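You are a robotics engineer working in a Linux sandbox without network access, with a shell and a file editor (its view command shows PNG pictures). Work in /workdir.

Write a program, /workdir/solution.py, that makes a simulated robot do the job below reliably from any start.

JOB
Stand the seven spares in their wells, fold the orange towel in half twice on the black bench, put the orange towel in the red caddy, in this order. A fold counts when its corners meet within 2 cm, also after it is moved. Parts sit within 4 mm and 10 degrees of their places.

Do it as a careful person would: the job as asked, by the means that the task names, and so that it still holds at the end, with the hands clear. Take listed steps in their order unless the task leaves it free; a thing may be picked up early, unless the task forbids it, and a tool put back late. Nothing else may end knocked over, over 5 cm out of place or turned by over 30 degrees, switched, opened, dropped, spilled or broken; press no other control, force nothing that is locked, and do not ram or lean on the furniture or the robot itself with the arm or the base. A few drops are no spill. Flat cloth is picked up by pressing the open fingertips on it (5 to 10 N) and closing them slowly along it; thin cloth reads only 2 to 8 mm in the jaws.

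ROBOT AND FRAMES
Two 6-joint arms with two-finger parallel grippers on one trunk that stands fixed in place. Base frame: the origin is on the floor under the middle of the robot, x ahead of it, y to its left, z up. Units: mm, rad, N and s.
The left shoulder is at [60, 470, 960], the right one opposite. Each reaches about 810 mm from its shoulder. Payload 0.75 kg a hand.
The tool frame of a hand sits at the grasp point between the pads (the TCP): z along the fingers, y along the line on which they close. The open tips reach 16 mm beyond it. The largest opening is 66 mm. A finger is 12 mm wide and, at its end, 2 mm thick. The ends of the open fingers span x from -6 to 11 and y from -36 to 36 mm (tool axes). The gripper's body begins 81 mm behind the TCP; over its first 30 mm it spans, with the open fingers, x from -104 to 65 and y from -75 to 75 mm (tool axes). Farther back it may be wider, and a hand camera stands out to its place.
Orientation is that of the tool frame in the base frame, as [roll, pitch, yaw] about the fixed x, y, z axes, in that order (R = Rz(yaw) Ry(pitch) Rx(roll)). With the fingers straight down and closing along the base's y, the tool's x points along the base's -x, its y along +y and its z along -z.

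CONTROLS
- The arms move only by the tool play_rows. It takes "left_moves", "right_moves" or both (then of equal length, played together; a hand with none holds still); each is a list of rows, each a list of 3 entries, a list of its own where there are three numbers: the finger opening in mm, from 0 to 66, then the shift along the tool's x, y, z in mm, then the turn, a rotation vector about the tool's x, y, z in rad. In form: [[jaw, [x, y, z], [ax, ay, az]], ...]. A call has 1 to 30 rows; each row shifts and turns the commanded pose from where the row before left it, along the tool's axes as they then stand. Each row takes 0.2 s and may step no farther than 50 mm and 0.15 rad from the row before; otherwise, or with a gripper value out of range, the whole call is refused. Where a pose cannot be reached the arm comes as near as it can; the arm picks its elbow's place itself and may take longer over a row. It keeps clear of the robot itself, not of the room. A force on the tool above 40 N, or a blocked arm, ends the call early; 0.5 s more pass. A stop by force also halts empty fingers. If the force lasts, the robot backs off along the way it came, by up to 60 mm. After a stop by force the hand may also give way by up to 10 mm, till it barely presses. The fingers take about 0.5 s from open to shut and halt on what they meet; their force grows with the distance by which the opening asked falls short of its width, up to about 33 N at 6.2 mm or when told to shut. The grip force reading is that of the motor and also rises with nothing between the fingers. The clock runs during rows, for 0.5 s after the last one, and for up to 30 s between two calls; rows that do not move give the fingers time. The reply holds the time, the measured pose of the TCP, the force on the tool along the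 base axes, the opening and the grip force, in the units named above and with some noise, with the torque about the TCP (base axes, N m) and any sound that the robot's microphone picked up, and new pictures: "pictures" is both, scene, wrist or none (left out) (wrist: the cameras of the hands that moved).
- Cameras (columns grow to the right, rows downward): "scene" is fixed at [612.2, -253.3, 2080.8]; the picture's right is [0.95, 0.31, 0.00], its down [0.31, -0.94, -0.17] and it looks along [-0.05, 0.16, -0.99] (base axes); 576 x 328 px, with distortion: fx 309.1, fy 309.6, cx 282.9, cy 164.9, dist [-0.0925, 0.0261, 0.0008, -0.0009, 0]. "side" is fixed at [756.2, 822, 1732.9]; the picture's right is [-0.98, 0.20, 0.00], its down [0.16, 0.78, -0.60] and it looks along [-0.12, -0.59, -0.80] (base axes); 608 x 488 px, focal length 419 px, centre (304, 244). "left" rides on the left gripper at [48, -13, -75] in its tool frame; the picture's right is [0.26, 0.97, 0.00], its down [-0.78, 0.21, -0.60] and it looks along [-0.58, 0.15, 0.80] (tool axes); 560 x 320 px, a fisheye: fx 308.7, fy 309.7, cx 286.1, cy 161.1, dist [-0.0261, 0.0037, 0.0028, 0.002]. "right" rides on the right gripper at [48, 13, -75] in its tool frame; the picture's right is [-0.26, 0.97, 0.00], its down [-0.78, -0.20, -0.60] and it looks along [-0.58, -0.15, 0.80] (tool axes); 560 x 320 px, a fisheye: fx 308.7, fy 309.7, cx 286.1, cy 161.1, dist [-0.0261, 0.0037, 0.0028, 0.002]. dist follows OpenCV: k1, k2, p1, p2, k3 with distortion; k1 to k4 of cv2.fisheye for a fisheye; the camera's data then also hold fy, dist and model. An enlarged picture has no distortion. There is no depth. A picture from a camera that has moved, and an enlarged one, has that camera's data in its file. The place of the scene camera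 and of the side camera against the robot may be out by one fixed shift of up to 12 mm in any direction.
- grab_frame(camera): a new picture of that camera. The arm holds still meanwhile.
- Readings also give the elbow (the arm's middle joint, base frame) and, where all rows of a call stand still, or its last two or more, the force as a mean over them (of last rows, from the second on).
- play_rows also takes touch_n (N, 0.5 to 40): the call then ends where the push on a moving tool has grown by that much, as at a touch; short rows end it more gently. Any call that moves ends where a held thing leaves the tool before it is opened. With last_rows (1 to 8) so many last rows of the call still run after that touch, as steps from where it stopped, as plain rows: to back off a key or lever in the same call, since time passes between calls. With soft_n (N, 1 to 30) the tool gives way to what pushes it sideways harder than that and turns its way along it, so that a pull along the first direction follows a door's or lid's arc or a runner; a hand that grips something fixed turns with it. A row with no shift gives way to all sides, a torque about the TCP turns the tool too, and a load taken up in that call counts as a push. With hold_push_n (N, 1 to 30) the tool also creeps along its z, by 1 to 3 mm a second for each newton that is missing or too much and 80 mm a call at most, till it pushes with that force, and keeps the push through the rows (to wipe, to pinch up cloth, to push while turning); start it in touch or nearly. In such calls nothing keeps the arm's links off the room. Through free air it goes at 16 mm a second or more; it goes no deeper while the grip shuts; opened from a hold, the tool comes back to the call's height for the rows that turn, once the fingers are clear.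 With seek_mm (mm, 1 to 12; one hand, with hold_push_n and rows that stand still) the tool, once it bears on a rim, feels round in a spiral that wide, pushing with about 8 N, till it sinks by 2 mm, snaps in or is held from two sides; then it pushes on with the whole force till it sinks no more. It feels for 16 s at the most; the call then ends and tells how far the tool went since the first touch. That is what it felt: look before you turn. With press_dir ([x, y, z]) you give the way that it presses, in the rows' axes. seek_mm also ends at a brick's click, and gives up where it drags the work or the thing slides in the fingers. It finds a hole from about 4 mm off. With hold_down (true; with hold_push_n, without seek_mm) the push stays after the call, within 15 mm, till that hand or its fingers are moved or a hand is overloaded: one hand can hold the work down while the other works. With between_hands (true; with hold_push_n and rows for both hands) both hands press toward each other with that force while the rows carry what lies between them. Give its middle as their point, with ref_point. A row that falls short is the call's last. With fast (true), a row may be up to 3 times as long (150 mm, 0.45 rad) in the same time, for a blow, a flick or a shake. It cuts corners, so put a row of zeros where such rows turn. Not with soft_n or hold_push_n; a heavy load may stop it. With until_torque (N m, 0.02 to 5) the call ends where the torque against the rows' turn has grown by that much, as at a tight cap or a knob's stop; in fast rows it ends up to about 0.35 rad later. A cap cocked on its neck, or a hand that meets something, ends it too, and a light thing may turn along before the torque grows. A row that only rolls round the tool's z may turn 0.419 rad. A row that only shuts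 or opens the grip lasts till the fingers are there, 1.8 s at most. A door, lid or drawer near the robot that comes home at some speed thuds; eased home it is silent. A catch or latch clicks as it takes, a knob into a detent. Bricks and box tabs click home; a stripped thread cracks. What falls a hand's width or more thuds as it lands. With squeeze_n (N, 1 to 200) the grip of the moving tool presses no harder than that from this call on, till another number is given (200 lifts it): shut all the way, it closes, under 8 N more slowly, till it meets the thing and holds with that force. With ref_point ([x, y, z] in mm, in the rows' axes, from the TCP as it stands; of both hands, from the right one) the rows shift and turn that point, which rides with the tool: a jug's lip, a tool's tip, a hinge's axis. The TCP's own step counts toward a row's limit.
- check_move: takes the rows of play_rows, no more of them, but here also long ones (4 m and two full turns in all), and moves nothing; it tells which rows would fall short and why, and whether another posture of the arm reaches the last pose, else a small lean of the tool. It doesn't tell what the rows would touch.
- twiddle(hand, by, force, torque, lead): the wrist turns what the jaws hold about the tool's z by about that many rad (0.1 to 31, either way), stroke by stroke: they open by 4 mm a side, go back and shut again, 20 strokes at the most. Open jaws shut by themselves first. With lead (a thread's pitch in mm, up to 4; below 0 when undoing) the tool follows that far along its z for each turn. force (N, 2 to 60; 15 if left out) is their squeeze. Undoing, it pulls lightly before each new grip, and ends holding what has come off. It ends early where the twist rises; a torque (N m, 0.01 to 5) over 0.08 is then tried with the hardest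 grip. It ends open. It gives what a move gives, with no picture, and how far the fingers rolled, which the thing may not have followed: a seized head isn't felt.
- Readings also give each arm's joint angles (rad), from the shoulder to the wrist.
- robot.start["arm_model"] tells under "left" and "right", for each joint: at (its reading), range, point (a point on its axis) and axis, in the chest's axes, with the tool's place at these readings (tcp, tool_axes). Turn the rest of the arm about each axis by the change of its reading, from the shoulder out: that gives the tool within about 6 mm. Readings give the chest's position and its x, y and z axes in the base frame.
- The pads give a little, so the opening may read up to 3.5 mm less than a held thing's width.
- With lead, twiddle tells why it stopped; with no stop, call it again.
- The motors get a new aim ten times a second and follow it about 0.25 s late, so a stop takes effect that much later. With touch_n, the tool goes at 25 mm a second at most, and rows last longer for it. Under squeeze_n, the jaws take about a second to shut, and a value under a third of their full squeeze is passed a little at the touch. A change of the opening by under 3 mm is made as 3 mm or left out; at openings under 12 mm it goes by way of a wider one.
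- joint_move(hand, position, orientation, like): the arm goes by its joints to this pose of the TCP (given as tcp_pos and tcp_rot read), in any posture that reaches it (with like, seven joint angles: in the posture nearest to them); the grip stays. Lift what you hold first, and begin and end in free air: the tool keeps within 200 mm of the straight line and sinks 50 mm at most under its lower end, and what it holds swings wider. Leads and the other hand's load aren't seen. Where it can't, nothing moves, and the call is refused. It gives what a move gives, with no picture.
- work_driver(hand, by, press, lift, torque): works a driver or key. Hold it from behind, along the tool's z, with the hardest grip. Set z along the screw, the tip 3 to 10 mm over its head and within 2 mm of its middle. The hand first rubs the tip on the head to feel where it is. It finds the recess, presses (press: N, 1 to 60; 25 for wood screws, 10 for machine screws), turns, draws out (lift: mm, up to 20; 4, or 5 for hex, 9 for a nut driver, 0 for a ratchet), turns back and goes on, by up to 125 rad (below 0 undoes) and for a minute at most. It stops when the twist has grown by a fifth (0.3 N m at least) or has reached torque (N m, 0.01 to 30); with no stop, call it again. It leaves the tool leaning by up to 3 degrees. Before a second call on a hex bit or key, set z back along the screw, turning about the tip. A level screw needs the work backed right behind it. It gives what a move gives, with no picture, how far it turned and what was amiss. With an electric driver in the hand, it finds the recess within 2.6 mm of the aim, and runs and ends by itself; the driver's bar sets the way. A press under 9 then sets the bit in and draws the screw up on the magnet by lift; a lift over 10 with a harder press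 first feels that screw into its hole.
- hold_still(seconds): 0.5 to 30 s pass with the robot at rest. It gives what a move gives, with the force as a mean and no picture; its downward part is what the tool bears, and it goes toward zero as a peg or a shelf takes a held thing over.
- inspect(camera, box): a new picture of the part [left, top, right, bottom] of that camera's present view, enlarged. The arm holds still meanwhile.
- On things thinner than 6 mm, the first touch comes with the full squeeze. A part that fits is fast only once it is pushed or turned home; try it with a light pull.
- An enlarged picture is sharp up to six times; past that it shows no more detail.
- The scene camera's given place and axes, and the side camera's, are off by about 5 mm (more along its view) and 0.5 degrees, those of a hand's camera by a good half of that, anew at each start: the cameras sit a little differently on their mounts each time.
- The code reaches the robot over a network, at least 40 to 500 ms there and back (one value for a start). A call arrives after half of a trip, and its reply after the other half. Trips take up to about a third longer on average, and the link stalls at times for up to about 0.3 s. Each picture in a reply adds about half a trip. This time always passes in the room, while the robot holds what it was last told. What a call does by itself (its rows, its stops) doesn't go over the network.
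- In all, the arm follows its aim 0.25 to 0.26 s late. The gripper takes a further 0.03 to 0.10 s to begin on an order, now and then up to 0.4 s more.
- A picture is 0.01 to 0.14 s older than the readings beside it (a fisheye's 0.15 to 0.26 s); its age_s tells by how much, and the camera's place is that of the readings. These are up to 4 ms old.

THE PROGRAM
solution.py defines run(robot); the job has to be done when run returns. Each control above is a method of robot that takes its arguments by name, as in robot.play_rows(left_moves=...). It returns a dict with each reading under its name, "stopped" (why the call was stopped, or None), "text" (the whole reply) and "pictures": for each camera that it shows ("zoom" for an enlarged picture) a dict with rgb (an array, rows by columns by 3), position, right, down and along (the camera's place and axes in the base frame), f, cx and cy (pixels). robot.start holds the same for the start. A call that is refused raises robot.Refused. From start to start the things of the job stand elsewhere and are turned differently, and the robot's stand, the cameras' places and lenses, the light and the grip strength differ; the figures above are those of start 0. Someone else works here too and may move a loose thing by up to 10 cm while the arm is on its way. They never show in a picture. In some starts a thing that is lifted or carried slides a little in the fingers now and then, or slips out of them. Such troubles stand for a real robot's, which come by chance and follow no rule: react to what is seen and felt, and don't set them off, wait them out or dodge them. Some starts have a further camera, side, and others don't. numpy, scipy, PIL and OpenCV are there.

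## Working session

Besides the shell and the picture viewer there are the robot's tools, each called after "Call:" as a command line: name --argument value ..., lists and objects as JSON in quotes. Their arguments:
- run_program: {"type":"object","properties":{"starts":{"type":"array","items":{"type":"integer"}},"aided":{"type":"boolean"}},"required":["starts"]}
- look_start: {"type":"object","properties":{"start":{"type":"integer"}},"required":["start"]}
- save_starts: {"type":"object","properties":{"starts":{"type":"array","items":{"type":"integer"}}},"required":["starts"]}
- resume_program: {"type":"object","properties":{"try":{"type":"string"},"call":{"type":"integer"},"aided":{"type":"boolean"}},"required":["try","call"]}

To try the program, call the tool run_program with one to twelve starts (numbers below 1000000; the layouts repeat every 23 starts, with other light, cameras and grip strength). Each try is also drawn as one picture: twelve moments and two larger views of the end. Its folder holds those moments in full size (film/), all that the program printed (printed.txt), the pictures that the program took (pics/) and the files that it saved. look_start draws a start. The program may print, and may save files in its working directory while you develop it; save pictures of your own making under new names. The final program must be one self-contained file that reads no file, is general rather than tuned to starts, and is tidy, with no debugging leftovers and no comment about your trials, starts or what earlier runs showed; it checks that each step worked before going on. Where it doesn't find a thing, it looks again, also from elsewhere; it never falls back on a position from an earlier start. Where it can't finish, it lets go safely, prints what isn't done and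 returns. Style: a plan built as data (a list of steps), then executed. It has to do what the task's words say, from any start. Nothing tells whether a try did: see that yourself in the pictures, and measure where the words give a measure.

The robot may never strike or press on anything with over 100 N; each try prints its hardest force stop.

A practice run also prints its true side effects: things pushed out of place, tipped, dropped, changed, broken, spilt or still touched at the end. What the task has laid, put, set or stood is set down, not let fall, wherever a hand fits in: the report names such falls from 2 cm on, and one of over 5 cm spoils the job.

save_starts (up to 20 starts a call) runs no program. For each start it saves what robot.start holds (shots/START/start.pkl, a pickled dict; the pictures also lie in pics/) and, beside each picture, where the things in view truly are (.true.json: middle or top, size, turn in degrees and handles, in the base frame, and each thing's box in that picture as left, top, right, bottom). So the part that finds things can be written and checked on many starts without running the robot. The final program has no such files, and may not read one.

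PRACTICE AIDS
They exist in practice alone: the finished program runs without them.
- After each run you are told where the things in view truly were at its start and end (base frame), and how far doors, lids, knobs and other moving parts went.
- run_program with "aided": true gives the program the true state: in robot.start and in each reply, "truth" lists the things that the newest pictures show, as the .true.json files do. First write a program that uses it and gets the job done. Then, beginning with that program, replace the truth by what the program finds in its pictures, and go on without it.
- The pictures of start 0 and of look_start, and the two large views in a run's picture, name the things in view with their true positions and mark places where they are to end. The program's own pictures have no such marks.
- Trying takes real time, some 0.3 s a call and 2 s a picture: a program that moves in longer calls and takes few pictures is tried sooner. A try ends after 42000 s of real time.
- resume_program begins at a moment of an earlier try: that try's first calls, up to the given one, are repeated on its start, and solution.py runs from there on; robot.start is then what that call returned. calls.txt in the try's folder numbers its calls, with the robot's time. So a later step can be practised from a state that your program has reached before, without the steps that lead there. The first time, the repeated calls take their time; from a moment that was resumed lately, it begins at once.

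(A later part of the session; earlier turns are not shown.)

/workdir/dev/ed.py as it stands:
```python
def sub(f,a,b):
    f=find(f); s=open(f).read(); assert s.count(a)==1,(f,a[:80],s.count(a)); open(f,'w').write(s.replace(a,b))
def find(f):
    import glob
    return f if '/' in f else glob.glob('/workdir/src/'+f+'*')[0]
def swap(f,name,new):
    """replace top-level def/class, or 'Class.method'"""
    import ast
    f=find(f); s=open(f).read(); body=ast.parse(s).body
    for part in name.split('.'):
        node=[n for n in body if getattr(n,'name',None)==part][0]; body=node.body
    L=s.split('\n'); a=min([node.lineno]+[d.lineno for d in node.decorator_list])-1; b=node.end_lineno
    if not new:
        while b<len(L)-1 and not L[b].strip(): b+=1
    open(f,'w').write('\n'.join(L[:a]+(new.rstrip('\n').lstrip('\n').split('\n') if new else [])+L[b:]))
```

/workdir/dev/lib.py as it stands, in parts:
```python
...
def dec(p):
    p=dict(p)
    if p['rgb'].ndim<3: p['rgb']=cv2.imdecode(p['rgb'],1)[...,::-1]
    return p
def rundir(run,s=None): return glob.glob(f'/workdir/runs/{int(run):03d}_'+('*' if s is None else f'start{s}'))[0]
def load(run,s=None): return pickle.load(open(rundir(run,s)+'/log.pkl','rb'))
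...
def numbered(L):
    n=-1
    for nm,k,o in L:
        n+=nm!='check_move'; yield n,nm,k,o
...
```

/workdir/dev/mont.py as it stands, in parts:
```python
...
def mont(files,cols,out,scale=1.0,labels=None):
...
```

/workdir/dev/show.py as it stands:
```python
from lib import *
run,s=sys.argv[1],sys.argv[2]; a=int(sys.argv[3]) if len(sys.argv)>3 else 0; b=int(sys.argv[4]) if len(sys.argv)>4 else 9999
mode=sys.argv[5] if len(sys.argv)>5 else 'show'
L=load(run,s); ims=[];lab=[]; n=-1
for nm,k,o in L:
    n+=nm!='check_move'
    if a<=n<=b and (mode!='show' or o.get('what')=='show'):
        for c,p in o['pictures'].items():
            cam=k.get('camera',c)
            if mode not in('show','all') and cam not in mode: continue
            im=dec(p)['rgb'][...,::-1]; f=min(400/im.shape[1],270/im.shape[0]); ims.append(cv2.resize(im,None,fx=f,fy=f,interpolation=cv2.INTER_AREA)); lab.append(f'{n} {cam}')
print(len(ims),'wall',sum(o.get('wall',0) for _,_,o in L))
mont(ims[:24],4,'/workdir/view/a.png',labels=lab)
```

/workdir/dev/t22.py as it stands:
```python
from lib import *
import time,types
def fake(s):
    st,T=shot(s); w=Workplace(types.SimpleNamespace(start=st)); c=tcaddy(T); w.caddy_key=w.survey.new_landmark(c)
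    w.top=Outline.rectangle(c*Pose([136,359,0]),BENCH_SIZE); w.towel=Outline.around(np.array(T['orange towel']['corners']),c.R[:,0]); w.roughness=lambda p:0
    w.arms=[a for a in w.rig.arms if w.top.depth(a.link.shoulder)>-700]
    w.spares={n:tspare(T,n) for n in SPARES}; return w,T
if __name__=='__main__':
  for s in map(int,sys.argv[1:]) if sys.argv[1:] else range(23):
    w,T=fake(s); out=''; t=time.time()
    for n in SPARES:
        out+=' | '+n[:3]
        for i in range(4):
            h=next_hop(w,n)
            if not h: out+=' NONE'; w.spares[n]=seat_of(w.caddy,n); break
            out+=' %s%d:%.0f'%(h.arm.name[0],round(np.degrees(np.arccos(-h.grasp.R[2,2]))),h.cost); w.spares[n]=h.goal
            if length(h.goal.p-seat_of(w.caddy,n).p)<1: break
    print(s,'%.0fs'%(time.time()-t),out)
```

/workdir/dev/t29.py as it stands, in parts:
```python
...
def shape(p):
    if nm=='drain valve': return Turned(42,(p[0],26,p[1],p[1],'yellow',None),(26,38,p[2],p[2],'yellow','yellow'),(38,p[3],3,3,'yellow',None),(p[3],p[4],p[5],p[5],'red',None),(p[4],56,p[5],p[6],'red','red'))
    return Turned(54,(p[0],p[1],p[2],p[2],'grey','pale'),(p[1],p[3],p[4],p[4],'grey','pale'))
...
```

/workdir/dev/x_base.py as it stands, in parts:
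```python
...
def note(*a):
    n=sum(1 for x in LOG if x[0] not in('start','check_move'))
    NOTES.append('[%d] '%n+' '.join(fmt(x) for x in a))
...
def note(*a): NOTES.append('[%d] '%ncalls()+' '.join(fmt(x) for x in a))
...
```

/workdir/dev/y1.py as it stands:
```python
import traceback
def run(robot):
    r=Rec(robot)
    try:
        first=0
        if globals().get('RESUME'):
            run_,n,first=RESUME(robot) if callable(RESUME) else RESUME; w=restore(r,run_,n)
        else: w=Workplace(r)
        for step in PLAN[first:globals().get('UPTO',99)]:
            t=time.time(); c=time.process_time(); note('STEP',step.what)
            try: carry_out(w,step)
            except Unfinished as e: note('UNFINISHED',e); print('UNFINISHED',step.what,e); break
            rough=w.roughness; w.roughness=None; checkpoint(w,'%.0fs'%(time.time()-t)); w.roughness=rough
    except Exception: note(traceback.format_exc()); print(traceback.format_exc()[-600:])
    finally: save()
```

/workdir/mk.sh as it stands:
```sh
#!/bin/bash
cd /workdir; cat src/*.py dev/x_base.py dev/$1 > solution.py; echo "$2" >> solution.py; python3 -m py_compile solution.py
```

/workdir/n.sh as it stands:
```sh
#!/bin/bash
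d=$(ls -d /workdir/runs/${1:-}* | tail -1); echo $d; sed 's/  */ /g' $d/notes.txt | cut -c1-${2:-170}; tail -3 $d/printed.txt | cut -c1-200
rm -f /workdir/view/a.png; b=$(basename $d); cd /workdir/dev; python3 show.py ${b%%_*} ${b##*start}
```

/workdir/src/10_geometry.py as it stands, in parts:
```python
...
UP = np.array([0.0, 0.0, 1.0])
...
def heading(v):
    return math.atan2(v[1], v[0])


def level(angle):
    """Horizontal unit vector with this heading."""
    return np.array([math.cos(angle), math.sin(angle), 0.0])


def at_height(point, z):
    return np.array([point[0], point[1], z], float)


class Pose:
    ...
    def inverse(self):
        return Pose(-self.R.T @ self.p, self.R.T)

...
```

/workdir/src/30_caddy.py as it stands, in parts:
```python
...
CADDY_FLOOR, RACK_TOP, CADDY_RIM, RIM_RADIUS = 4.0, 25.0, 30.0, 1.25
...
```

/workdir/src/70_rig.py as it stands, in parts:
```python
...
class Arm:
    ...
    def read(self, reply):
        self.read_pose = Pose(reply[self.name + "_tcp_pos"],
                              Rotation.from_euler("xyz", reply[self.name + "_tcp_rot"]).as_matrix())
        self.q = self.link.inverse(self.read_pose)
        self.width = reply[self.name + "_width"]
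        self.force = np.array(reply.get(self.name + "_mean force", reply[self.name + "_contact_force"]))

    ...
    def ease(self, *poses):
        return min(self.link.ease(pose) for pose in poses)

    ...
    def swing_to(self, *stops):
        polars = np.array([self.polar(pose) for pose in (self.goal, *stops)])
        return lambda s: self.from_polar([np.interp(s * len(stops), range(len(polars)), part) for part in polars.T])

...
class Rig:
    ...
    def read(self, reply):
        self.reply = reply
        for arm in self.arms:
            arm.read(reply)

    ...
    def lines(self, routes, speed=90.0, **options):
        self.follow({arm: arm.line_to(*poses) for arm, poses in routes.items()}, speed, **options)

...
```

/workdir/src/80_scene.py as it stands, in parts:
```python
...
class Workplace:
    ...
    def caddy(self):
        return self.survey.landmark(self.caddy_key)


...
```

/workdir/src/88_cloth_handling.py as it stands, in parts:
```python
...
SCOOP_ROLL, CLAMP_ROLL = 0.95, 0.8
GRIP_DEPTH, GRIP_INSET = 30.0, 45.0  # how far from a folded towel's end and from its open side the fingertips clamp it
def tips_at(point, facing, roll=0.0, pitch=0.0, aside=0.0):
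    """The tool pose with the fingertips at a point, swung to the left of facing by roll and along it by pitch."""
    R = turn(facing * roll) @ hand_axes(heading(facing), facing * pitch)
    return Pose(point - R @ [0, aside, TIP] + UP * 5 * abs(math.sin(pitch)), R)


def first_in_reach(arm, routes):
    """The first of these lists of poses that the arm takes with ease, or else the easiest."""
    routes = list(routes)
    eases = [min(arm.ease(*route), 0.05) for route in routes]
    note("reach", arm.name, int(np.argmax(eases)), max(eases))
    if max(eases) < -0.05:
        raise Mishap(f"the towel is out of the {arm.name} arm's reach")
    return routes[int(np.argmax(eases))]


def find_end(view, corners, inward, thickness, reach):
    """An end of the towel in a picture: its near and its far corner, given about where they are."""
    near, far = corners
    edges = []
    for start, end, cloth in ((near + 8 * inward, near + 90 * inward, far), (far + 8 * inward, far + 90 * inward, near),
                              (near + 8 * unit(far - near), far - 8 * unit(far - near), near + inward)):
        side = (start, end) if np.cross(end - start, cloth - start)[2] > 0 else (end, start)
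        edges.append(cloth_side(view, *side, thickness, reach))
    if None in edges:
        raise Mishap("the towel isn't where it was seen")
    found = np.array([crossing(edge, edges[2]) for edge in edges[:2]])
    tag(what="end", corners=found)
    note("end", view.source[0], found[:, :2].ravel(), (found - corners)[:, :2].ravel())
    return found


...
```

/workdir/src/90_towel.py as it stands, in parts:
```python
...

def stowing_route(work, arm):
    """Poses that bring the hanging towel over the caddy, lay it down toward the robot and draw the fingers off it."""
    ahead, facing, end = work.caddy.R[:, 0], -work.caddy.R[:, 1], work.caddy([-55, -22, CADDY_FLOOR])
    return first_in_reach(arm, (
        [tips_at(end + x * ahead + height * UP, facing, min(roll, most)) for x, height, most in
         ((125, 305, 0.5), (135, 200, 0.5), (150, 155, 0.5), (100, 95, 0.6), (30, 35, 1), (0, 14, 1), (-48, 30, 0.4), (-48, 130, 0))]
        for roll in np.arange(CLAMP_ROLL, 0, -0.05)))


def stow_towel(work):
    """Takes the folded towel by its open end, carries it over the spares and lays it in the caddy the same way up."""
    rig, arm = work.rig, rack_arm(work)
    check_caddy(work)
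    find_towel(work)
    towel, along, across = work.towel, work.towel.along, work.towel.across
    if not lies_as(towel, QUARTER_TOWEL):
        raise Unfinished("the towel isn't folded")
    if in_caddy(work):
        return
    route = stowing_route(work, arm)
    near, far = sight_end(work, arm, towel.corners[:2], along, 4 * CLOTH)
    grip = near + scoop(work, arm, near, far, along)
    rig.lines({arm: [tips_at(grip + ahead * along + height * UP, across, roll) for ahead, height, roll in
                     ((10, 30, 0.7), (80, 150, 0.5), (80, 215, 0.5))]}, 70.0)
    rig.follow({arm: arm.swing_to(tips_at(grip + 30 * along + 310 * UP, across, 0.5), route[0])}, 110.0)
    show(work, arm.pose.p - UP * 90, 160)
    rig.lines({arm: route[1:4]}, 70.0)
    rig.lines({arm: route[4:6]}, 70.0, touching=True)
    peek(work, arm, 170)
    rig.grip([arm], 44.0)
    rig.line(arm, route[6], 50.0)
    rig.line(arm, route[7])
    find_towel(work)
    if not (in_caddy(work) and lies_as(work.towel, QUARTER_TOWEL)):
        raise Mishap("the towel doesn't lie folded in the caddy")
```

Call:
resume_program --try "033_start57" --call 511 --aided true

```text
start 57: the program ran to its end; ended at 909 s after 83 calls; force stops 0; side effects: none; picture: runs/037_start57/film.png
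truly, at the start (base frame, mm): grease pot middle [566.0, 523.0, 763.0], turned 147.0 degrees; small descaler bottle middle [474.0, 415.0, 781.0], turned -117.0 degrees; yellow thermostat carton middle [655.0, 282.0, 774.0], turned -20.0 degrees; drain valve middle [536.0, 438.0, 767.0], turned -95.0 degrees; anode rod middle [433.0, 334.0, 787.0], turned -82.0 degrees; sealant stick middle [549.0, 342.0, 775.0], turned 52.0 degrees; blue lamp carton middle [484.0, 287.0, 766.0], turned 25.0 degrees; orange towel middle [526.0, 26.0, 743.0], its own corners [[421.0, -187.0, 742.0], [672.0, -158.0, 744.0], [625.0, 237.0, 742.0], [383.0, 210.0, 742.0]], 97% lying open; black bench top [651.0, 5.0, 739.0], turned -88.0 degrees; red caddy top [527.0, -395.0, 743.0], turned -88.0 degrees
truly, at the end (base frame, mm): grease pot middle [663.0, -243.0, 767.0], turned 43.0 degrees; small descaler bottle middle [609.0, -245.0, 785.0], turned 170.0 degrees; yellow thermostat carton middle [562.0, -246.0, 778.0], turned -88.0 degrees; drain valve middle [515.0, -247.0, 771.0], turned -179.0 degrees; anode rod middle [470.0, -248.0, 791.0], turned -156.0 degrees; sealant stick middle [427.0, -250.0, 779.0], turned -21.0 degrees; blue lamp carton middle [383.0, -251.0, 770.0], turned 1.0 degrees; orange towel middle [533.0, -386.0, 755.0], its own corners [[444.0, -328.0, 751.0], [450.0, -322.0, 746.0], [446.0, -335.0, 763.0], [437.0, -339.0, 759.0]], 26% lying open; black bench top [651.0, 5.0, 739.0], turned -88.0 degrees; red caddy top [527.0, -394.0, 743.0], turned -88.0 degrees
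```

```bash
cd /workdir && ./n.sh | grep -v "STEP\|CHECKP\|reach.* 0 0.05"
```

```text
/workdir/runs/037_start57
[513] towel [ 359.8 -164.9 489.5 -162.1 485.5 240.3 352.5 236.9] 402.13 [129.8 133.1] 120.00
[513] TRUE ((360 -165 7) (362 -165 2) (357 231 2) (352 232 7)) 0.51 gaps (2 5 396 397 396 397)
[515] end left [355.6 237.1 492.2 236.1] [ 3.1 0.2 6.7 -4.2]
[519] scoop down [-0.4 0.6 -3.5]
[520] entered [ 1.7 1.5 -0.6]
[521] scoop in [0.3 2.2 1. ]
[522] true ((360 -165 7) (362 -165 2) (355 230 2) (353 231 13)) 0.51 gaps (2 2 395 396 395 396)
[524] clamped [-2.2 3.3 -5.1] 4.80
[525] true ((360 -165 7) (362 -165 2) (352 224 19) (351 224 29)) 0.51 gaps (2 1 389 389 389 389)
[528] end scene [345. 22.6 475.2 16.9] [-12.1 2.6 -11.8 -5.9]
[530] laid 29.91 46.47 [2.8 1.8 2.3] 5.10
[531] true ((340 24 8) (342 21 2) (346 50 42) (346 41 47)) 0.25 gaps (4 9 29 18 27 20)
[538] towel [348. 12.1 477.3 19.4 481.3 207.2 350.9 212.8] 194.32 [129.1 130.5] 232.00
[538] TRUE ((340 24 7) (342 21 2) (345 23 19) (346 9 14)) 0.27 gaps (4 14 4 16 5 13)
[540] towel [347.9 11.8 477.3 20.1 481.4 207.2 350.9 212.8] 194.10 [129.2 130.6] 212.00
[540] TRUE ((340 24 7) (342 21 2) (345 23 19) (346 9 14)) 0.27 gaps (4 14 4 16 5 13)
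[540] stagger 10.00 10.22
[542] end right [345.5 18. 476.1 18. ] [-2.4 6.2 -1.7 8.6]
[545] squared 12.22 [ 0.7 -3.7 -1.4]
[546] true ((339 26 7) (342 23 2) (344 29 21) (347 25 17)) 0.26 gaps (4 5 6 8 6 5)
[551] towel [347.8 21.6 476.7 15.8 481.7 206.9 351. 213.6] 191.57 [128.9 130.8] 288.00
[551] TRUE ((339 25 7) (342 22 2) (344 25 19) (346 17 14)) 0.26 gaps (4 8 4 11 5 6)
[551] stagger 4.00 2.39
[554] towel [348. 21. 476.6 16.3 481.7 206.9 351.1 213.6] 191.67 [128.7 130.7] 276.00
[554] TRUE ((339 25 7) (342 22 2) (344 25 19) (346 17 14)) 0.26 gaps (4 8 4 11 5 6)
[554] reach right 9 0.05
[556] end right [345.5 23.4 479.4 16.2] [-2.5 2.4 2.8 -0. ]
[560] scoop down [ 1.4 -0.1 -2. ]
[561] entered [ 2.7 -2.6 1.4]
[562] scoop in [ 2. -2.3 3.1]
[563] true ((335 28 11) (337 25 1) (342 29 29) (343 21 27)) 0.26 gaps (4 8 6 11 7 7)
[565] clamped [-0.6 -1.8 -1.4] 9.20
[566] true ((337 29 19) (336 27 7) (343 33 39) (344 25 38)) 0.25 gaps (2 8 9 8 7 8)
[574] true ((456 -330 37) (455 -326 19) (467 -337 53) (459 -339 57)) 0.24 gaps (4 8 16 9 13 14)
[581] towel [ 638.2 -437.7 622.7 -314.5 433.8 -335.9 451.8 -462.5] 189.11 [124.2 127.9] 96.00
[581] TRUE ((443 -329 11) (450 -322 6) (443 -337 23) (429 -340 18)) 0.26 gaps (10 14 17 18 8 28)
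[583] towel [ 638. -437.4 622.7 -314.3 433.8 -335.9 451.7 -462.8] 189.00 [124. 128.2] 100.00
[583] TRUE ((443 -329 11) (450 -322 6) (443 -337 23) (429 -340 18)) 0.26 gaps (10 14 17 18 8 28)
[583] stagger 9.00 0.00
[585] end right [ 438.9 -330.7 452.4 -465.3] [ 5. 5.1 2.9 -4.4]
[588] squared 11.00 [-3. -1.5 -2.1]
[589] true ((445 -328 10) (450 -322 6) (448 -335 23) (443 -340 18)) 0.26 gaps (8 7 13 12 8 19)
[594] towel [ 638.2 -438.2 622.7 -314.8 442.7 -333.7 447.6 -462.2] 186.55 [124.4 128.2] 80.00
[594] TRUE ((444 -328 11) (450 -322 6) (446 -335 23) (437 -339 19)) 0.26 gaps (8 10 14 13 7 21)
[594] stagger 4.00 0.00
25 wall 271.26253032684326
```

View /workdir/view/a.png

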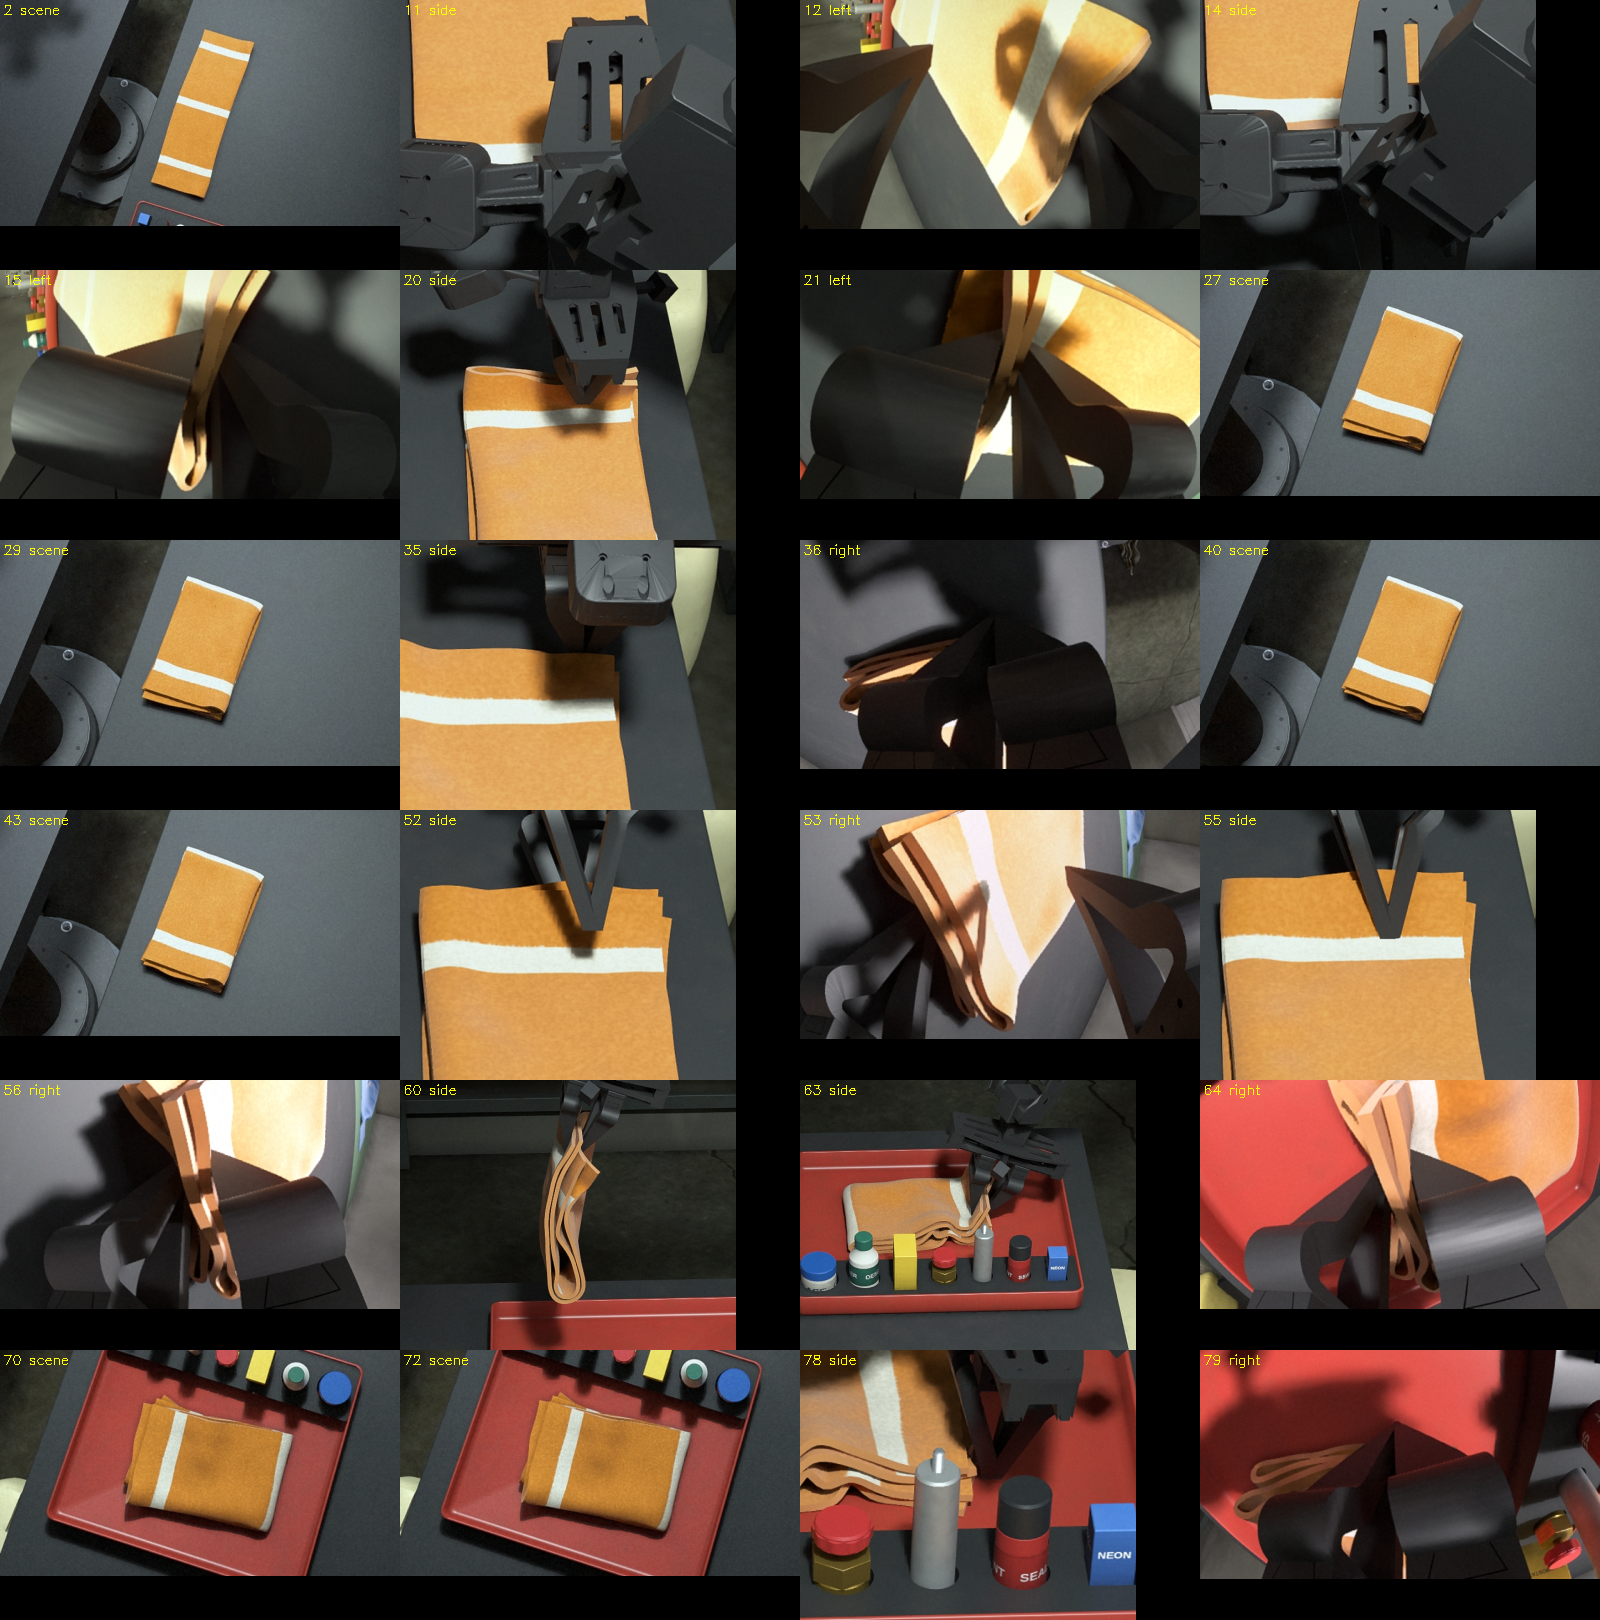

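```bash
cd /workdir/dev && cat > e.py <<'EOF'
from ed import *
swap('90','stowing_route','''
def stowing_route(work, arm):
    """Poses that bring the hanging towel over the caddy, lay it down toward the robot and draw the fingers off it."""
    ahead, facing, end = work.caddy.R[:, 0], -work.caddy.R[:, 1], work.caddy([-75, 20 - GRIP_INSET, CADDY_FLOOR])
    return first_in_reach(arm, (
        [tips_at(end + x * ahead + height * UP, facing, min(roll, most)) for x, height, most in
         ((150, 305, HANG), (190, 200, HANG), (205, 160, HANG), (140, 90, 0.6), (50, 25, 1), (0, 14, 1), (-48, 30, 0.2), (-48, 130, 0))]
        for roll in np.arange(CLAMP_ROLL, -0.2, -0.05)))
''')
sub('90','(80, 150, 0.5), (80, 215, 0.5)','(80, 150, HANG), (80, 215, HANG)')
sub('90','310 * UP, across, 0.5)','310 * UP, across, HANG)')
EOF
python3 e.py; cat >> x_base.py <<'EOF'
def variant(*V):
    f='/workdir/dev/counter'; i=int(open(f).read()); open(f,'w').write(str(i+1)); globals().update(V[i%len(V)]); note('VARIANT',V[i%len(V)])
EOF
sed -i 's/^        first=0$/        first=0\n        if globals().get("VARIANTS"): variant(*VARIANTS)/' y1.py
echo 0 > counter; cd ..; ./mk.sh y1.py "RESUME=('037_start57',551,14); UPTO=15; SHOW=2; TRIES=1; VARIANTS=[dict(GRIP_INSET=45,HANG=.1),dict(GRIP_INSET=30,HANG=.1),dict(GRIP_INSET=60,HANG=.1)]"
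cat > m.sh <<'EOF'
#!/bin/bash
# m.sh N pattern : notes of the last N runs
for d in $(ls -d /workdir/runs/* | tail -$1); do echo "== $(basename $d)"; sed 's/  */ /g' $d/notes.txt | grep -E "${2:-.}" | cut -c1-${3:-150}; done
EOF
chmod +x m.sh
cat > dev/sh2.py <<'EOF'
from lib import *
# sh2.py N i j k ... : of the last N runs (or run:start list), the shown pictures with these indices
ds=sorted(glob.glob('/workdir/runs/*'))[-int(sys.argv[1]):] if ':' not in sys.argv[1] else [rundir(*x.split(':')) for x in sys.argv[1].split(',')]
idx=list(map(int,sys.argv[2:])); ims=[];lab=[]
for d in ds:
    P=[(n,o) for n,nm,k,o in numbered(pickle.load(open(d+'/log.pkl','rb'))) if o.get('what')=='show']
    for i in idx:
        n,o=P[min(i,len(P)-1)]; im=dec(list(o['pictures'].values())[0])['rgb'][...,::-1]; f=min(360/im.shape[1],240/im.shape[0]); ims.append(cv2.resize(im,None,fx=f,fy=f,interpolation=cv2.INTER_AREA)); lab.append(f'{d[14:]} {n}')
mont(ims,len(idx),'/workdir/view/a.png',labels=lab)
EOF
```

```text
(no output)
```

Call:
resume_program --try "037_start57" --call 551 --aided true

```text
start 57: the program ran to its end; ended at 834 s after 3 calls; force stops 0; side effects: none; picture: runs/038_start57/film.png
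truly, at the start (base frame, mm): grease pot middle [566.0, 523.0, 763.0], turned 147.0 degrees; small descaler bottle middle [474.0, 415.0, 781.0], turned -117.0 degrees; yellow thermostat carton middle [655.0, 282.0, 774.0], turned -20.0 degrees; drain valve middle [536.0, 438.0, 767.0], turned -95.0 degrees; anode rod middle [433.0, 334.0, 787.0], turned -82.0 degrees; sealant stick middle [549.0, 342.0, 775.0], turned 52.0 degrees; blue lamp carton middle [484.0, 287.0, 766.0], turned 25.0 degrees; orange towel middle [526.0, 26.0, 743.0], its own corners [[421.0, -187.0, 742.0], [672.0, -158.0, 744.0], [625.0, 237.0, 742.0], [383.0, 210.0, 742.0]], 97% lying open; black bench top [651.0, 5.0, 739.0], turned -88.0 degrees; red caddy top [527.0, -395.0, 743.0], turned -88.0 degrees
truly, at the end (base frame, mm): grease pot middle [663.0, -243.0, 767.0], turned 43.0 degrees; small descaler bottle middle [609.0, -245.0, 785.0], turned 170.0 degrees; yellow thermostat carton middle [562.0, -246.0, 778.0], turned -88.0 degrees; drain valve middle [515.0, -247.0, 771.0], turned -179.0 degrees; anode rod middle [470.0, -248.0, 791.0], turned -156.0 degrees; sealant stick middle [427.0, -250.0, 779.0], turned -21.0 degrees; blue lamp carton middle [383.0, -251.0, 770.0], turned 1.0 degrees; orange towel middle [405.0, 113.0, 750.0], its own corners [[339.0, 25.0, 747.0], [342.0, 22.0, 742.0], [344.0, 25.0, 759.0], [346.0, 17.0, 754.0]], 26% lying open; black bench top [651.0, 5.0, 739.0], turned -88.0 degrees; red caddy top [527.0, -394.0, 743.0], turned -88.0 degrees
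While trying to put the towel in the caddy: the towel is out of the right arm's reach
UNFINISHED put the towel in the caddy it went wrong 1 times
```

Call:
resume_program --try "037_start57" --call 551 --aided true

```text
start 57: the program ran to its end; ended at 834 s after 3 calls; force stops 0; side effects: none; picture: runs/039_start57/film.png
truly, at the start (base frame, mm): grease pot middle [566.0, 523.0, 763.0], turned 147.0 degrees; small descaler bottle middle [474.0, 415.0, 781.0], turned -117.0 degrees; yellow thermostat carton middle [655.0, 282.0, 774.0], turned -20.0 degrees; drain valve middle [536.0, 438.0, 767.0], turned -95.0 degrees; anode rod middle [433.0, 334.0, 787.0], turned -82.0 degrees; sealant stick middle [549.0, 342.0, 775.0], turned 52.0 degrees; blue lamp carton middle [484.0, 287.0, 766.0], turned 25.0 degrees; orange towel middle [526.0, 26.0, 743.0], its own corners [[421.0, -187.0, 742.0], [672.0, -158.0, 744.0], [625.0, 237.0, 742.0], [383.0, 210.0, 742.0]], 97% lying open; black bench top [651.0, 5.0, 739.0], turned -88.0 degrees; red caddy top [527.0, -395.0, 743.0], turned -88.0 degrees
truly, at the end (base frame, mm): grease pot middle [663.0, -243.0, 767.0], turned 43.0 degrees; small descaler bottle middle [609.0, -245.0, 785.0], turned 170.0 degrees; yellow thermostat carton middle [562.0, -246.0, 778.0], turned -88.0 degrees; drain valve middle [515.0, -247.0, 771.0], turned -179.0 degrees; anode rod middle [470.0, -248.0, 791.0], turned -156.0 degrees; sealant stick middle [427.0, -250.0, 779.0], turned -21.0 degrees; blue lamp carton middle [383.0, -251.0, 770.0], turned 1.0 degrees; orange towel middle [405.0, 113.0, 750.0], its own corners [[339.0, 25.0, 747.0], [342.0, 22.0, 742.0], [344.0, 25.0, 759.0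], [346.0, 17.0, 754.0]], 26% lying open; black bench top [651.0, 5.0, 739.0], turned -88.0 degrees; red caddy top [527.0, -394.0, 743.0], turned -88.0 degrees
While trying to put the towel in the caddy: the towel is out of the right arm's reach
UNFINISHED put the towel in the caddy it went wrong 1 times
```

Call:
resume_program --try "037_start57" --call 551 --aided true

```text
start 57: the program ran to its end; ended at 834 s after 3 calls; force stops 0; side effects: none; picture: runs/040_start57/film.png
truly, at the start (base frame, mm): grease pot middle [566.0, 523.0, 763.0], turned 147.0 degrees; small descaler bottle middle [474.0, 415.0, 781.0], turned -117.0 degrees; yellow thermostat carton middle [655.0, 282.0, 774.0], turned -20.0 degrees; drain valve middle [536.0, 438.0, 767.0], turned -95.0 degrees; anode rod middle [433.0, 334.0, 787.0], turned -82.0 degrees; sealant stick middle [549.0, 342.0, 775.0], turned 52.0 degrees; blue lamp carton middle [484.0, 287.0, 766.0], turned 25.0 degrees; orange towel middle [526.0, 26.0, 743.0], its own corners [[421.0, -187.0, 742.0], [672.0, -158.0, 744.0], [625.0, 237.0, 742.0], [383.0, 210.0, 742.0]], 97% lying open; black bench top [651.0, 5.0, 739.0], turned -88.0 degrees; red caddy top [527.0, -395.0, 743.0], turned -88.0 degrees
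truly, at the end (base frame, mm): grease pot middle [663.0, -243.0, 767.0], turned 43.0 degrees; small descaler bottle middle [609.0, -245.0, 785.0], turned 170.0 degrees; yellow thermostat carton middle [562.0, -246.0, 778.0], turned -88.0 degrees; drain valve middle [515.0, -247.0, 771.0], turned -179.0 degrees; anode rod middle [470.0, -248.0, 791.0], turned -156.0 degrees; sealant stick middle [427.0, -250.0, 779.0], turned -21.0 degrees; blue lamp carton middle [383.0, -251.0, 770.0], turned 1.0 degrees; orange towel middle [405.0, 113.0, 750.0], its own corners [[339.0, 25.0, 747.0], [342.0, 22.0, 742.0], [344.0, 25.0, 759.0], [346.0, 17.0, 754.0]], 26% lying open; black bench top [651.0, 5.0, 739.0], turned -88.0 degrees; red caddy top [527.0, -394.0, 743.0], turned -88.0 degrees
While trying to put the towel in the caddy: the towel is out of the right arm's reach
UNFINISHED put the towel in the caddy it went wrong 1 times
```

```bash
cd /workdir && ./m.sh 3 "VARI|true|TRUE|reach|MISH|Error"; cd dev; python3 sh2.py 3 5 6 7 8
```

```text
== 038_start57
[0] VARIANT {'GRIP_INSET': 45, 'HANG': 0.1}
[554] TRUE ((339 25 7) (342 22 2) (344 25 19) (346 17 14)) 0.26 gaps (4 8 4 11 5 6)
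[554] reach right 6 -0.17
[554] MISHAP put the towel in the caddy the towel is out of the right arm's reach
== 039_start57
[0] VARIANT {'GRIP_INSET': 30, 'HANG': 0.1}
[554] TRUE ((339 25 7) (342 22 2) (344 25 19) (346 17 14)) 0.26 gaps (4 8 4 11 5 6)
[554] reach right 5 -0.19
[554] MISHAP put the towel in the caddy the towel is out of the right arm's reach
== 040_start57
[0] VARIANT {'GRIP_INSET': 60, 'HANG': 0.1}
[554] TRUE ((339 25 7) (342 22 2) (344 25 19) (346 17 14)) 0.26 gaps (4 8 4 11 5 6)
[554] reach right 6 -0.15
[554] MISHAP put the towel in the caddy the towel is out of the right arm's reach
```

View /workdir/view/a.png

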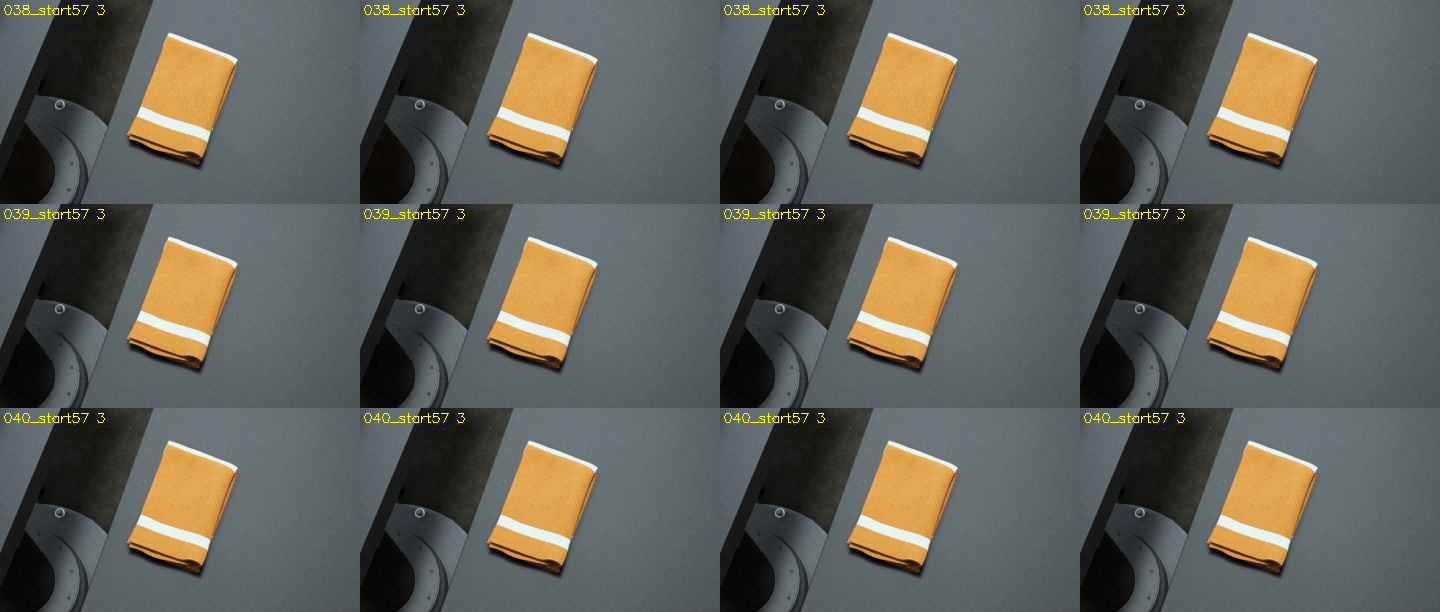

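```bash
cd /workdir/dev && cat > t.py <<'EOF'
from t22 import *
w,T=fake(11); a=w.arms[1]; print(a.link.limits.T,a.link.span,a.link.hand)
for h in (14,100,160,200,250,305):
    out=''
    for r in range(250,700,50):
        ok=[p for p in np.arange(-1,1.3,.05) if a.ease(tips_at(at_height(a.link.shoulder+r*level(0),w.bench+h),level(0),0,p))>0.0]
        out+=' %d:%+.2f..%+.2f'%(r,min(ok),max(ok)) if ok else ' -'
    print(h,out)
for s in range(23):
    w,T=fake(s); a=w.arms[-1]; c=w.caddy.inverse()(a.link.shoulder); l=w.caddy.inverse()(w.rig.arms[0].link.shoulder); print(s,c.astype(int),l[:2].astype(int),round(np.degrees(heading(w.caddy.R[:,0]))),end=' | ')
EOF
python3 t.py
```

```text
[[-3.05 -1.82  0.03 -3.05 -1.83 -3.05]
 [ 3.05  1.22  3.11  3.05  2.2   3.05]] 605.8528135504098 199.76190499622433
14  250:-1.00..+0.15 300:-1.00..+0.20 350:-1.00..+0.25 400:-0.80..+0.35 450:-0.60..+0.40 500:-0.35..+0.45 550:-0.15..+0.55 600:+0.10..+0.60 650:+0.35..+0.70
100  250:-1.00..+0.50 300:-1.00..+0.45 350:-1.00..+0.50 400:-0.80..+0.50 450:-0.65..+0.55 500:-0.40..+0.60 550:-0.15..+0.65 600:+0.05..+0.70 650:+0.30..+0.80
160  250:-1.00..+0.75 300:-1.00..+0.70 350:-0.85..+0.65 400:-0.70..+0.65 450:-0.55..+0.70 500:-0.35..+0.70 550:-0.10..+0.75 600:+0.15..+0.80 650:+0.35..+0.85
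200  250:-1.00..+0.95 300:-0.90..+0.80 350:-0.75..+0.80 400:-0.60..+0.75 450:-0.45..+0.75 500:-0.30..+0.80 550:-0.05..+0.85 600:+0.20..+0.85 650:+0.40..+0.95
250  250:-0.80..+1.15 300:-0.70..+1.00 350:-0.60..+0.90 400:-0.50..+0.90 450:-0.35..+0.90 500:-0.20..+0.90 550:+0.05..+0.90 600:+0.30..+0.95 650:+0.50..+1.00
305  250:-0.55..+1.25 300:-0.50..+1.15 350:-0.45..+1.05 400:-0.35..+1.00 450:-0.20..+1.00 500:-0.05..+1.00 550:+0.20..+1.00 600:+0.40..+1.05 650:+0.60..+1.10
0 [-450 -106  223] [-483  832] -2 | 1 [-477 -101  216] [-395  834] 5 | 2 [-322  -97  227] [-339  842] -1 | 3 [-382 -125  221] [-414  814] -2 | 4 [-400 -126  223] [-384  812] 1 | 5 [-307 -112  221] [-372  825] -4 | 6 [-359 -126  215] [-425  811] -4 | 7 [-365 -120  216] [-398  818] -2 | 8 [-477 -109  214] [-379  825] 6 | 9 [-432  -84  219] [-400  854] 2 | 10 [-484 -101  213] [-386  832] 6 | 11 [-469  -94  216] [-436  844] 2 | 12 [-326  -94  224] [-425  840] -6 | 13 [-463 -116  229] [-381  819] 5 | 14 [-481  -99  213] [-366  833] 7 | 15 [-436 -122  219] [-370  814] 4 | 16 [-389  -62  215] [-454  875] -4 | 17 [-404 -119  219] [-388  819] 1 | 18 [-341 -122  229] [-407  814] -4 | 19 [-378  -84  213] [-460  851] -5 | 20 [-321 -112  218] [-354  827] -2 | 21 [-445  265  219] [-1144   894] -48 | 22 [-460  -76  214] [-444  862] 1 | 
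```

```bash
cd /workdir/dev && cat > e.py <<'EOF'
from ed import *
swap('90','stowing_route','''
def stowing_route(work, arm):
    """Poses that bring the hanging towel over the caddy, lay it down toward the robot and draw the fingers off it."""
    ahead, facing, end = work.caddy.R[:, 0], -work.caddy.R[:, 1], work.caddy([-75, 20 - GRIP_INSET, CADDY_FLOOR])
    return [rolled(arm, end + x * ahead + height * UP, facing, roll) for x, height, roll in (
        (110, 305, HANG), (190, 200, HANG), (205, 160, 0.2), (140, 90, 0.5), (50, 25, 0.6), (0, 14, 0.6), (-48, 30, 0.1), (-48, 130, 0))]
''')
sub('88','''def find_end(''','''def rolled(arm, point, facing, roll):
    """The pose with the fingertips at a point that comes as near to this roll as the arm allows."""
    return first_in_reach(arm, ([tips_at(point, facing, roll + change)] for change in sorted(np.arange(-1, 1, 0.04), key=abs)))[0]


def find_end(''')
sub('88','''    note("reach", arm.name, int(np.argmax(eases)), max(eases))
''','''    note("reach", arm.name, int(np.argmax(eases)), max(eases)) if max(eases) < 0.05 else None
''')
sub('90','''    rig.lines({arm: [tips_at(grip + ahead''','''    rig.lines({arm: [rolled(arm, grip + ahead''')
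sub('90','''arm.swing_to(tips_at(grip + 30 * along + 310''','''arm.swing_to(rolled(arm, grip - 40 * along + 310''')
EOF
python3 e.py; cat > t.py <<'EOF'
from t22 import *
import lib; lib.HANG=.1
for s in (11,5,10,21):
    w,T=fake(s); a=w.arms[-1]; print(s,[round(math.acos(-p.R[2,2]),2) for p in stowing_route(w,a)])
EOF
python3 t.py; echo 0 > counter; cd ..; ./mk.sh y1.py "RESUME=('037_start57',551,14); UPTO=15; SHOW=2; TRIES=1; VARIANTS=[dict(GRIP_INSET=45,HANG=.1),dict(GRIP_INSET=30,HANG=.1),dict(GRIP_INSET=60,HANG=.1)]"
```

```text
11 [0.1, 0.18, 0.2, 0.5, 0.4, 0.32, 0.1, 0.0]
5 [0.1, 0.1, 0.2, 0.5, 0.24, 0.12, 0.1, 0.0]
10 [0.1, 0.26, 0.24, 0.5, 0.44, 0.36, 0.1, 0.0]
21 [0.3, 0.38, 0.4, 0.5, 0.6, 0.6, 0.1, 0.0]
```

Call:
resume_program --try "037_start57" --call 551 --aided true

```text
start 57: the program ran to its end; ended at 889 s after 29 calls; force stops 0; side effects: none; picture: runs/041_start57/film.png
truly, at the start (base frame, mm): grease pot middle [566.0, 523.0, 763.0], turned 147.0 degrees; small descaler bottle middle [474.0, 415.0, 781.0], turned -117.0 degrees; yellow thermostat carton middle [655.0, 282.0, 774.0], turned -20.0 degrees; drain valve middle [536.0, 438.0, 767.0], turned -95.0 degrees; anode rod middle [433.0, 334.0, 787.0], turned -82.0 degrees; sealant stick middle [549.0, 342.0, 775.0], turned 52.0 degrees; blue lamp carton middle [484.0, 287.0, 766.0], turned 25.0 degrees; orange towel middle [526.0, 26.0, 743.0], its own corners [[421.0, -187.0, 742.0], [672.0, -158.0, 744.0], [625.0, 237.0, 742.0], [383.0, 210.0, 742.0]], 97% lying open; black bench top [651.0, 5.0, 739.0], turned -88.0 degrees; red caddy top [527.0, -395.0, 743.0], turned -88.0 degrees
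truly, at the end (base frame, mm): grease pot middle [663.0, -243.0, 767.0], turned 43.0 degrees; small descaler bottle middle [609.0, -245.0, 785.0], turned 170.0 degrees; yellow thermostat carton middle [562.0, -246.0, 778.0], turned -88.0 degrees; drain valve middle [515.0, -247.0, 771.0], turned -179.0 degrees; anode rod middle [470.0, -248.0, 791.0], turned -156.0 degrees; sealant stick middle [427.0, -250.0, 779.0], turned -21.0 degrees; blue lamp carton middle [383.0, -251.0, 770.0], turned 1.0 degrees; orange towel middle [520.0, -393.0, 755.0], its own corners [[423.0, -344.0, 751.0], [427.0, -337.0, 746.0], [424.0, -354.0, 763.0], [412.0, -359.0, 759.0]], 26% lying open; black bench top [651.0, 5.0, 739.0], turned -88.0 degrees; red caddy top [527.0, -394.0, 743.0], turned -88.0 degrees
```

Call:
resume_program --try "037_start57" --call 551 --aided true

```text
start 57: the program ran to its end; ended at 894 s after 29 calls; force stops 0; side effects: none; picture: runs/042_start57/film.png
truly, at the start (base frame, mm): grease pot middle [566.0, 523.0, 763.0], turned 147.0 degrees; small descaler bottle middle [474.0, 415.0, 781.0], turned -117.0 degrees; yellow thermostat carton middle [655.0, 282.0, 774.0], turned -20.0 degrees; drain valve middle [536.0, 438.0, 767.0], turned -95.0 degrees; anode rod middle [433.0, 334.0, 787.0], turned -82.0 degrees; sealant stick middle [549.0, 342.0, 775.0], turned 52.0 degrees; blue lamp carton middle [484.0, 287.0, 766.0], turned 25.0 degrees; orange towel middle [526.0, 26.0, 743.0], its own corners [[421.0, -187.0, 742.0], [672.0, -158.0, 744.0], [625.0, 237.0, 742.0], [383.0, 210.0, 742.0]], 97% lying open; black bench top [651.0, 5.0, 739.0], turned -88.0 degrees; red caddy top [527.0, -395.0, 743.0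], turned -88.0 degrees
truly, at the end (base frame, mm): grease pot middle [663.0, -243.0, 767.0], turned 43.0 degrees; small descaler bottle middle [609.0, -245.0, 785.0], turned 170.0 degrees; yellow thermostat carton middle [562.0, -246.0, 778.0], turned -88.0 degrees; drain valve middle [515.0, -247.0, 771.0], turned -179.0 degrees; anode rod middle [470.0, -248.0, 791.0], turned -156.0 degrees; sealant stick middle [427.0, -250.0, 779.0], turned -21.0 degrees; blue lamp carton middle [383.0, -251.0, 770.0], turned 1.0 degrees; orange towel middle [526.0, -387.0, 755.0], its own corners [[425.0, -347.0, 751.0], [425.0, -337.0, 746.0], [425.0, -355.0, 763.0], [413.0, -363.0, 758.0]], 26% lying open; black bench top [651.0, 5.0, 739.0], turned -88.0 degrees; red caddy top [527.0, -394.0, 743.0], turned -88.0 degrees
```

```bash
cd /workdir && ./m.sh 2 "VARI|true|TRUE|reach|MISH|Error"; cd dev; python3 sh2.py 2 5 6 7 8
```

```text
== 041_start57
[0] VARIANT {'GRIP_INSET': 45, 'HANG': 0.1}
[554] TRUE ((339 25 7) (342 22 2) (344 25 19) (346 17 14)) 0.26 gaps (4 8 4 11 5 6)
[563] true ((338 26 13) (340 23 2) (344 28 30) (346 20 29)) 0.26 gaps (4 8 6 10 6 7)
[566] true ((340 26 19) (338 25 9) (346 32 39) (347 23 38)) 0.25 gaps (2 9 11 8 8 9)
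[573] true ((439 -343 40) (434 -338 25) (454 -352 55) (444 -353 59)) 0.24 gaps (7 10 24 11 17 18)
[580] TRUE ((423 -344 11) (427 -337 6) (424 -354 23) (412 -359 19)) 0.26 gaps (8 13 17 19 10 27)
== 042_start57
[0] VARIANT {'GRIP_INSET': 30, 'HANG': 0.1}
[554] TRUE ((339 25 7) (342 22 2) (344 25 19) (346 17 14)) 0.26 gaps (4 8 4 11 5 6)
[563] true ((337 28 18) (335 28 8) (344 29 34) (346 22 33)) 0.26 gaps (2 7 9 11 7 13)
[566] true ((338 32 25) (336 30 14) (345 32 38) (347 23 38)) 0.25 gaps (3 9 9 13 7 13)
[573] true ((447 -343 42) (442 -335 31) (452 -349 53) (446 -353 57)) 0.25 gaps (9 7 17 10 8 18)
[580] TRUE ((425 -347 11) (425 -337 6) (425 -355 23) (413 -363 18)) 0.26 gaps (10 14 18 20 8 29)
```

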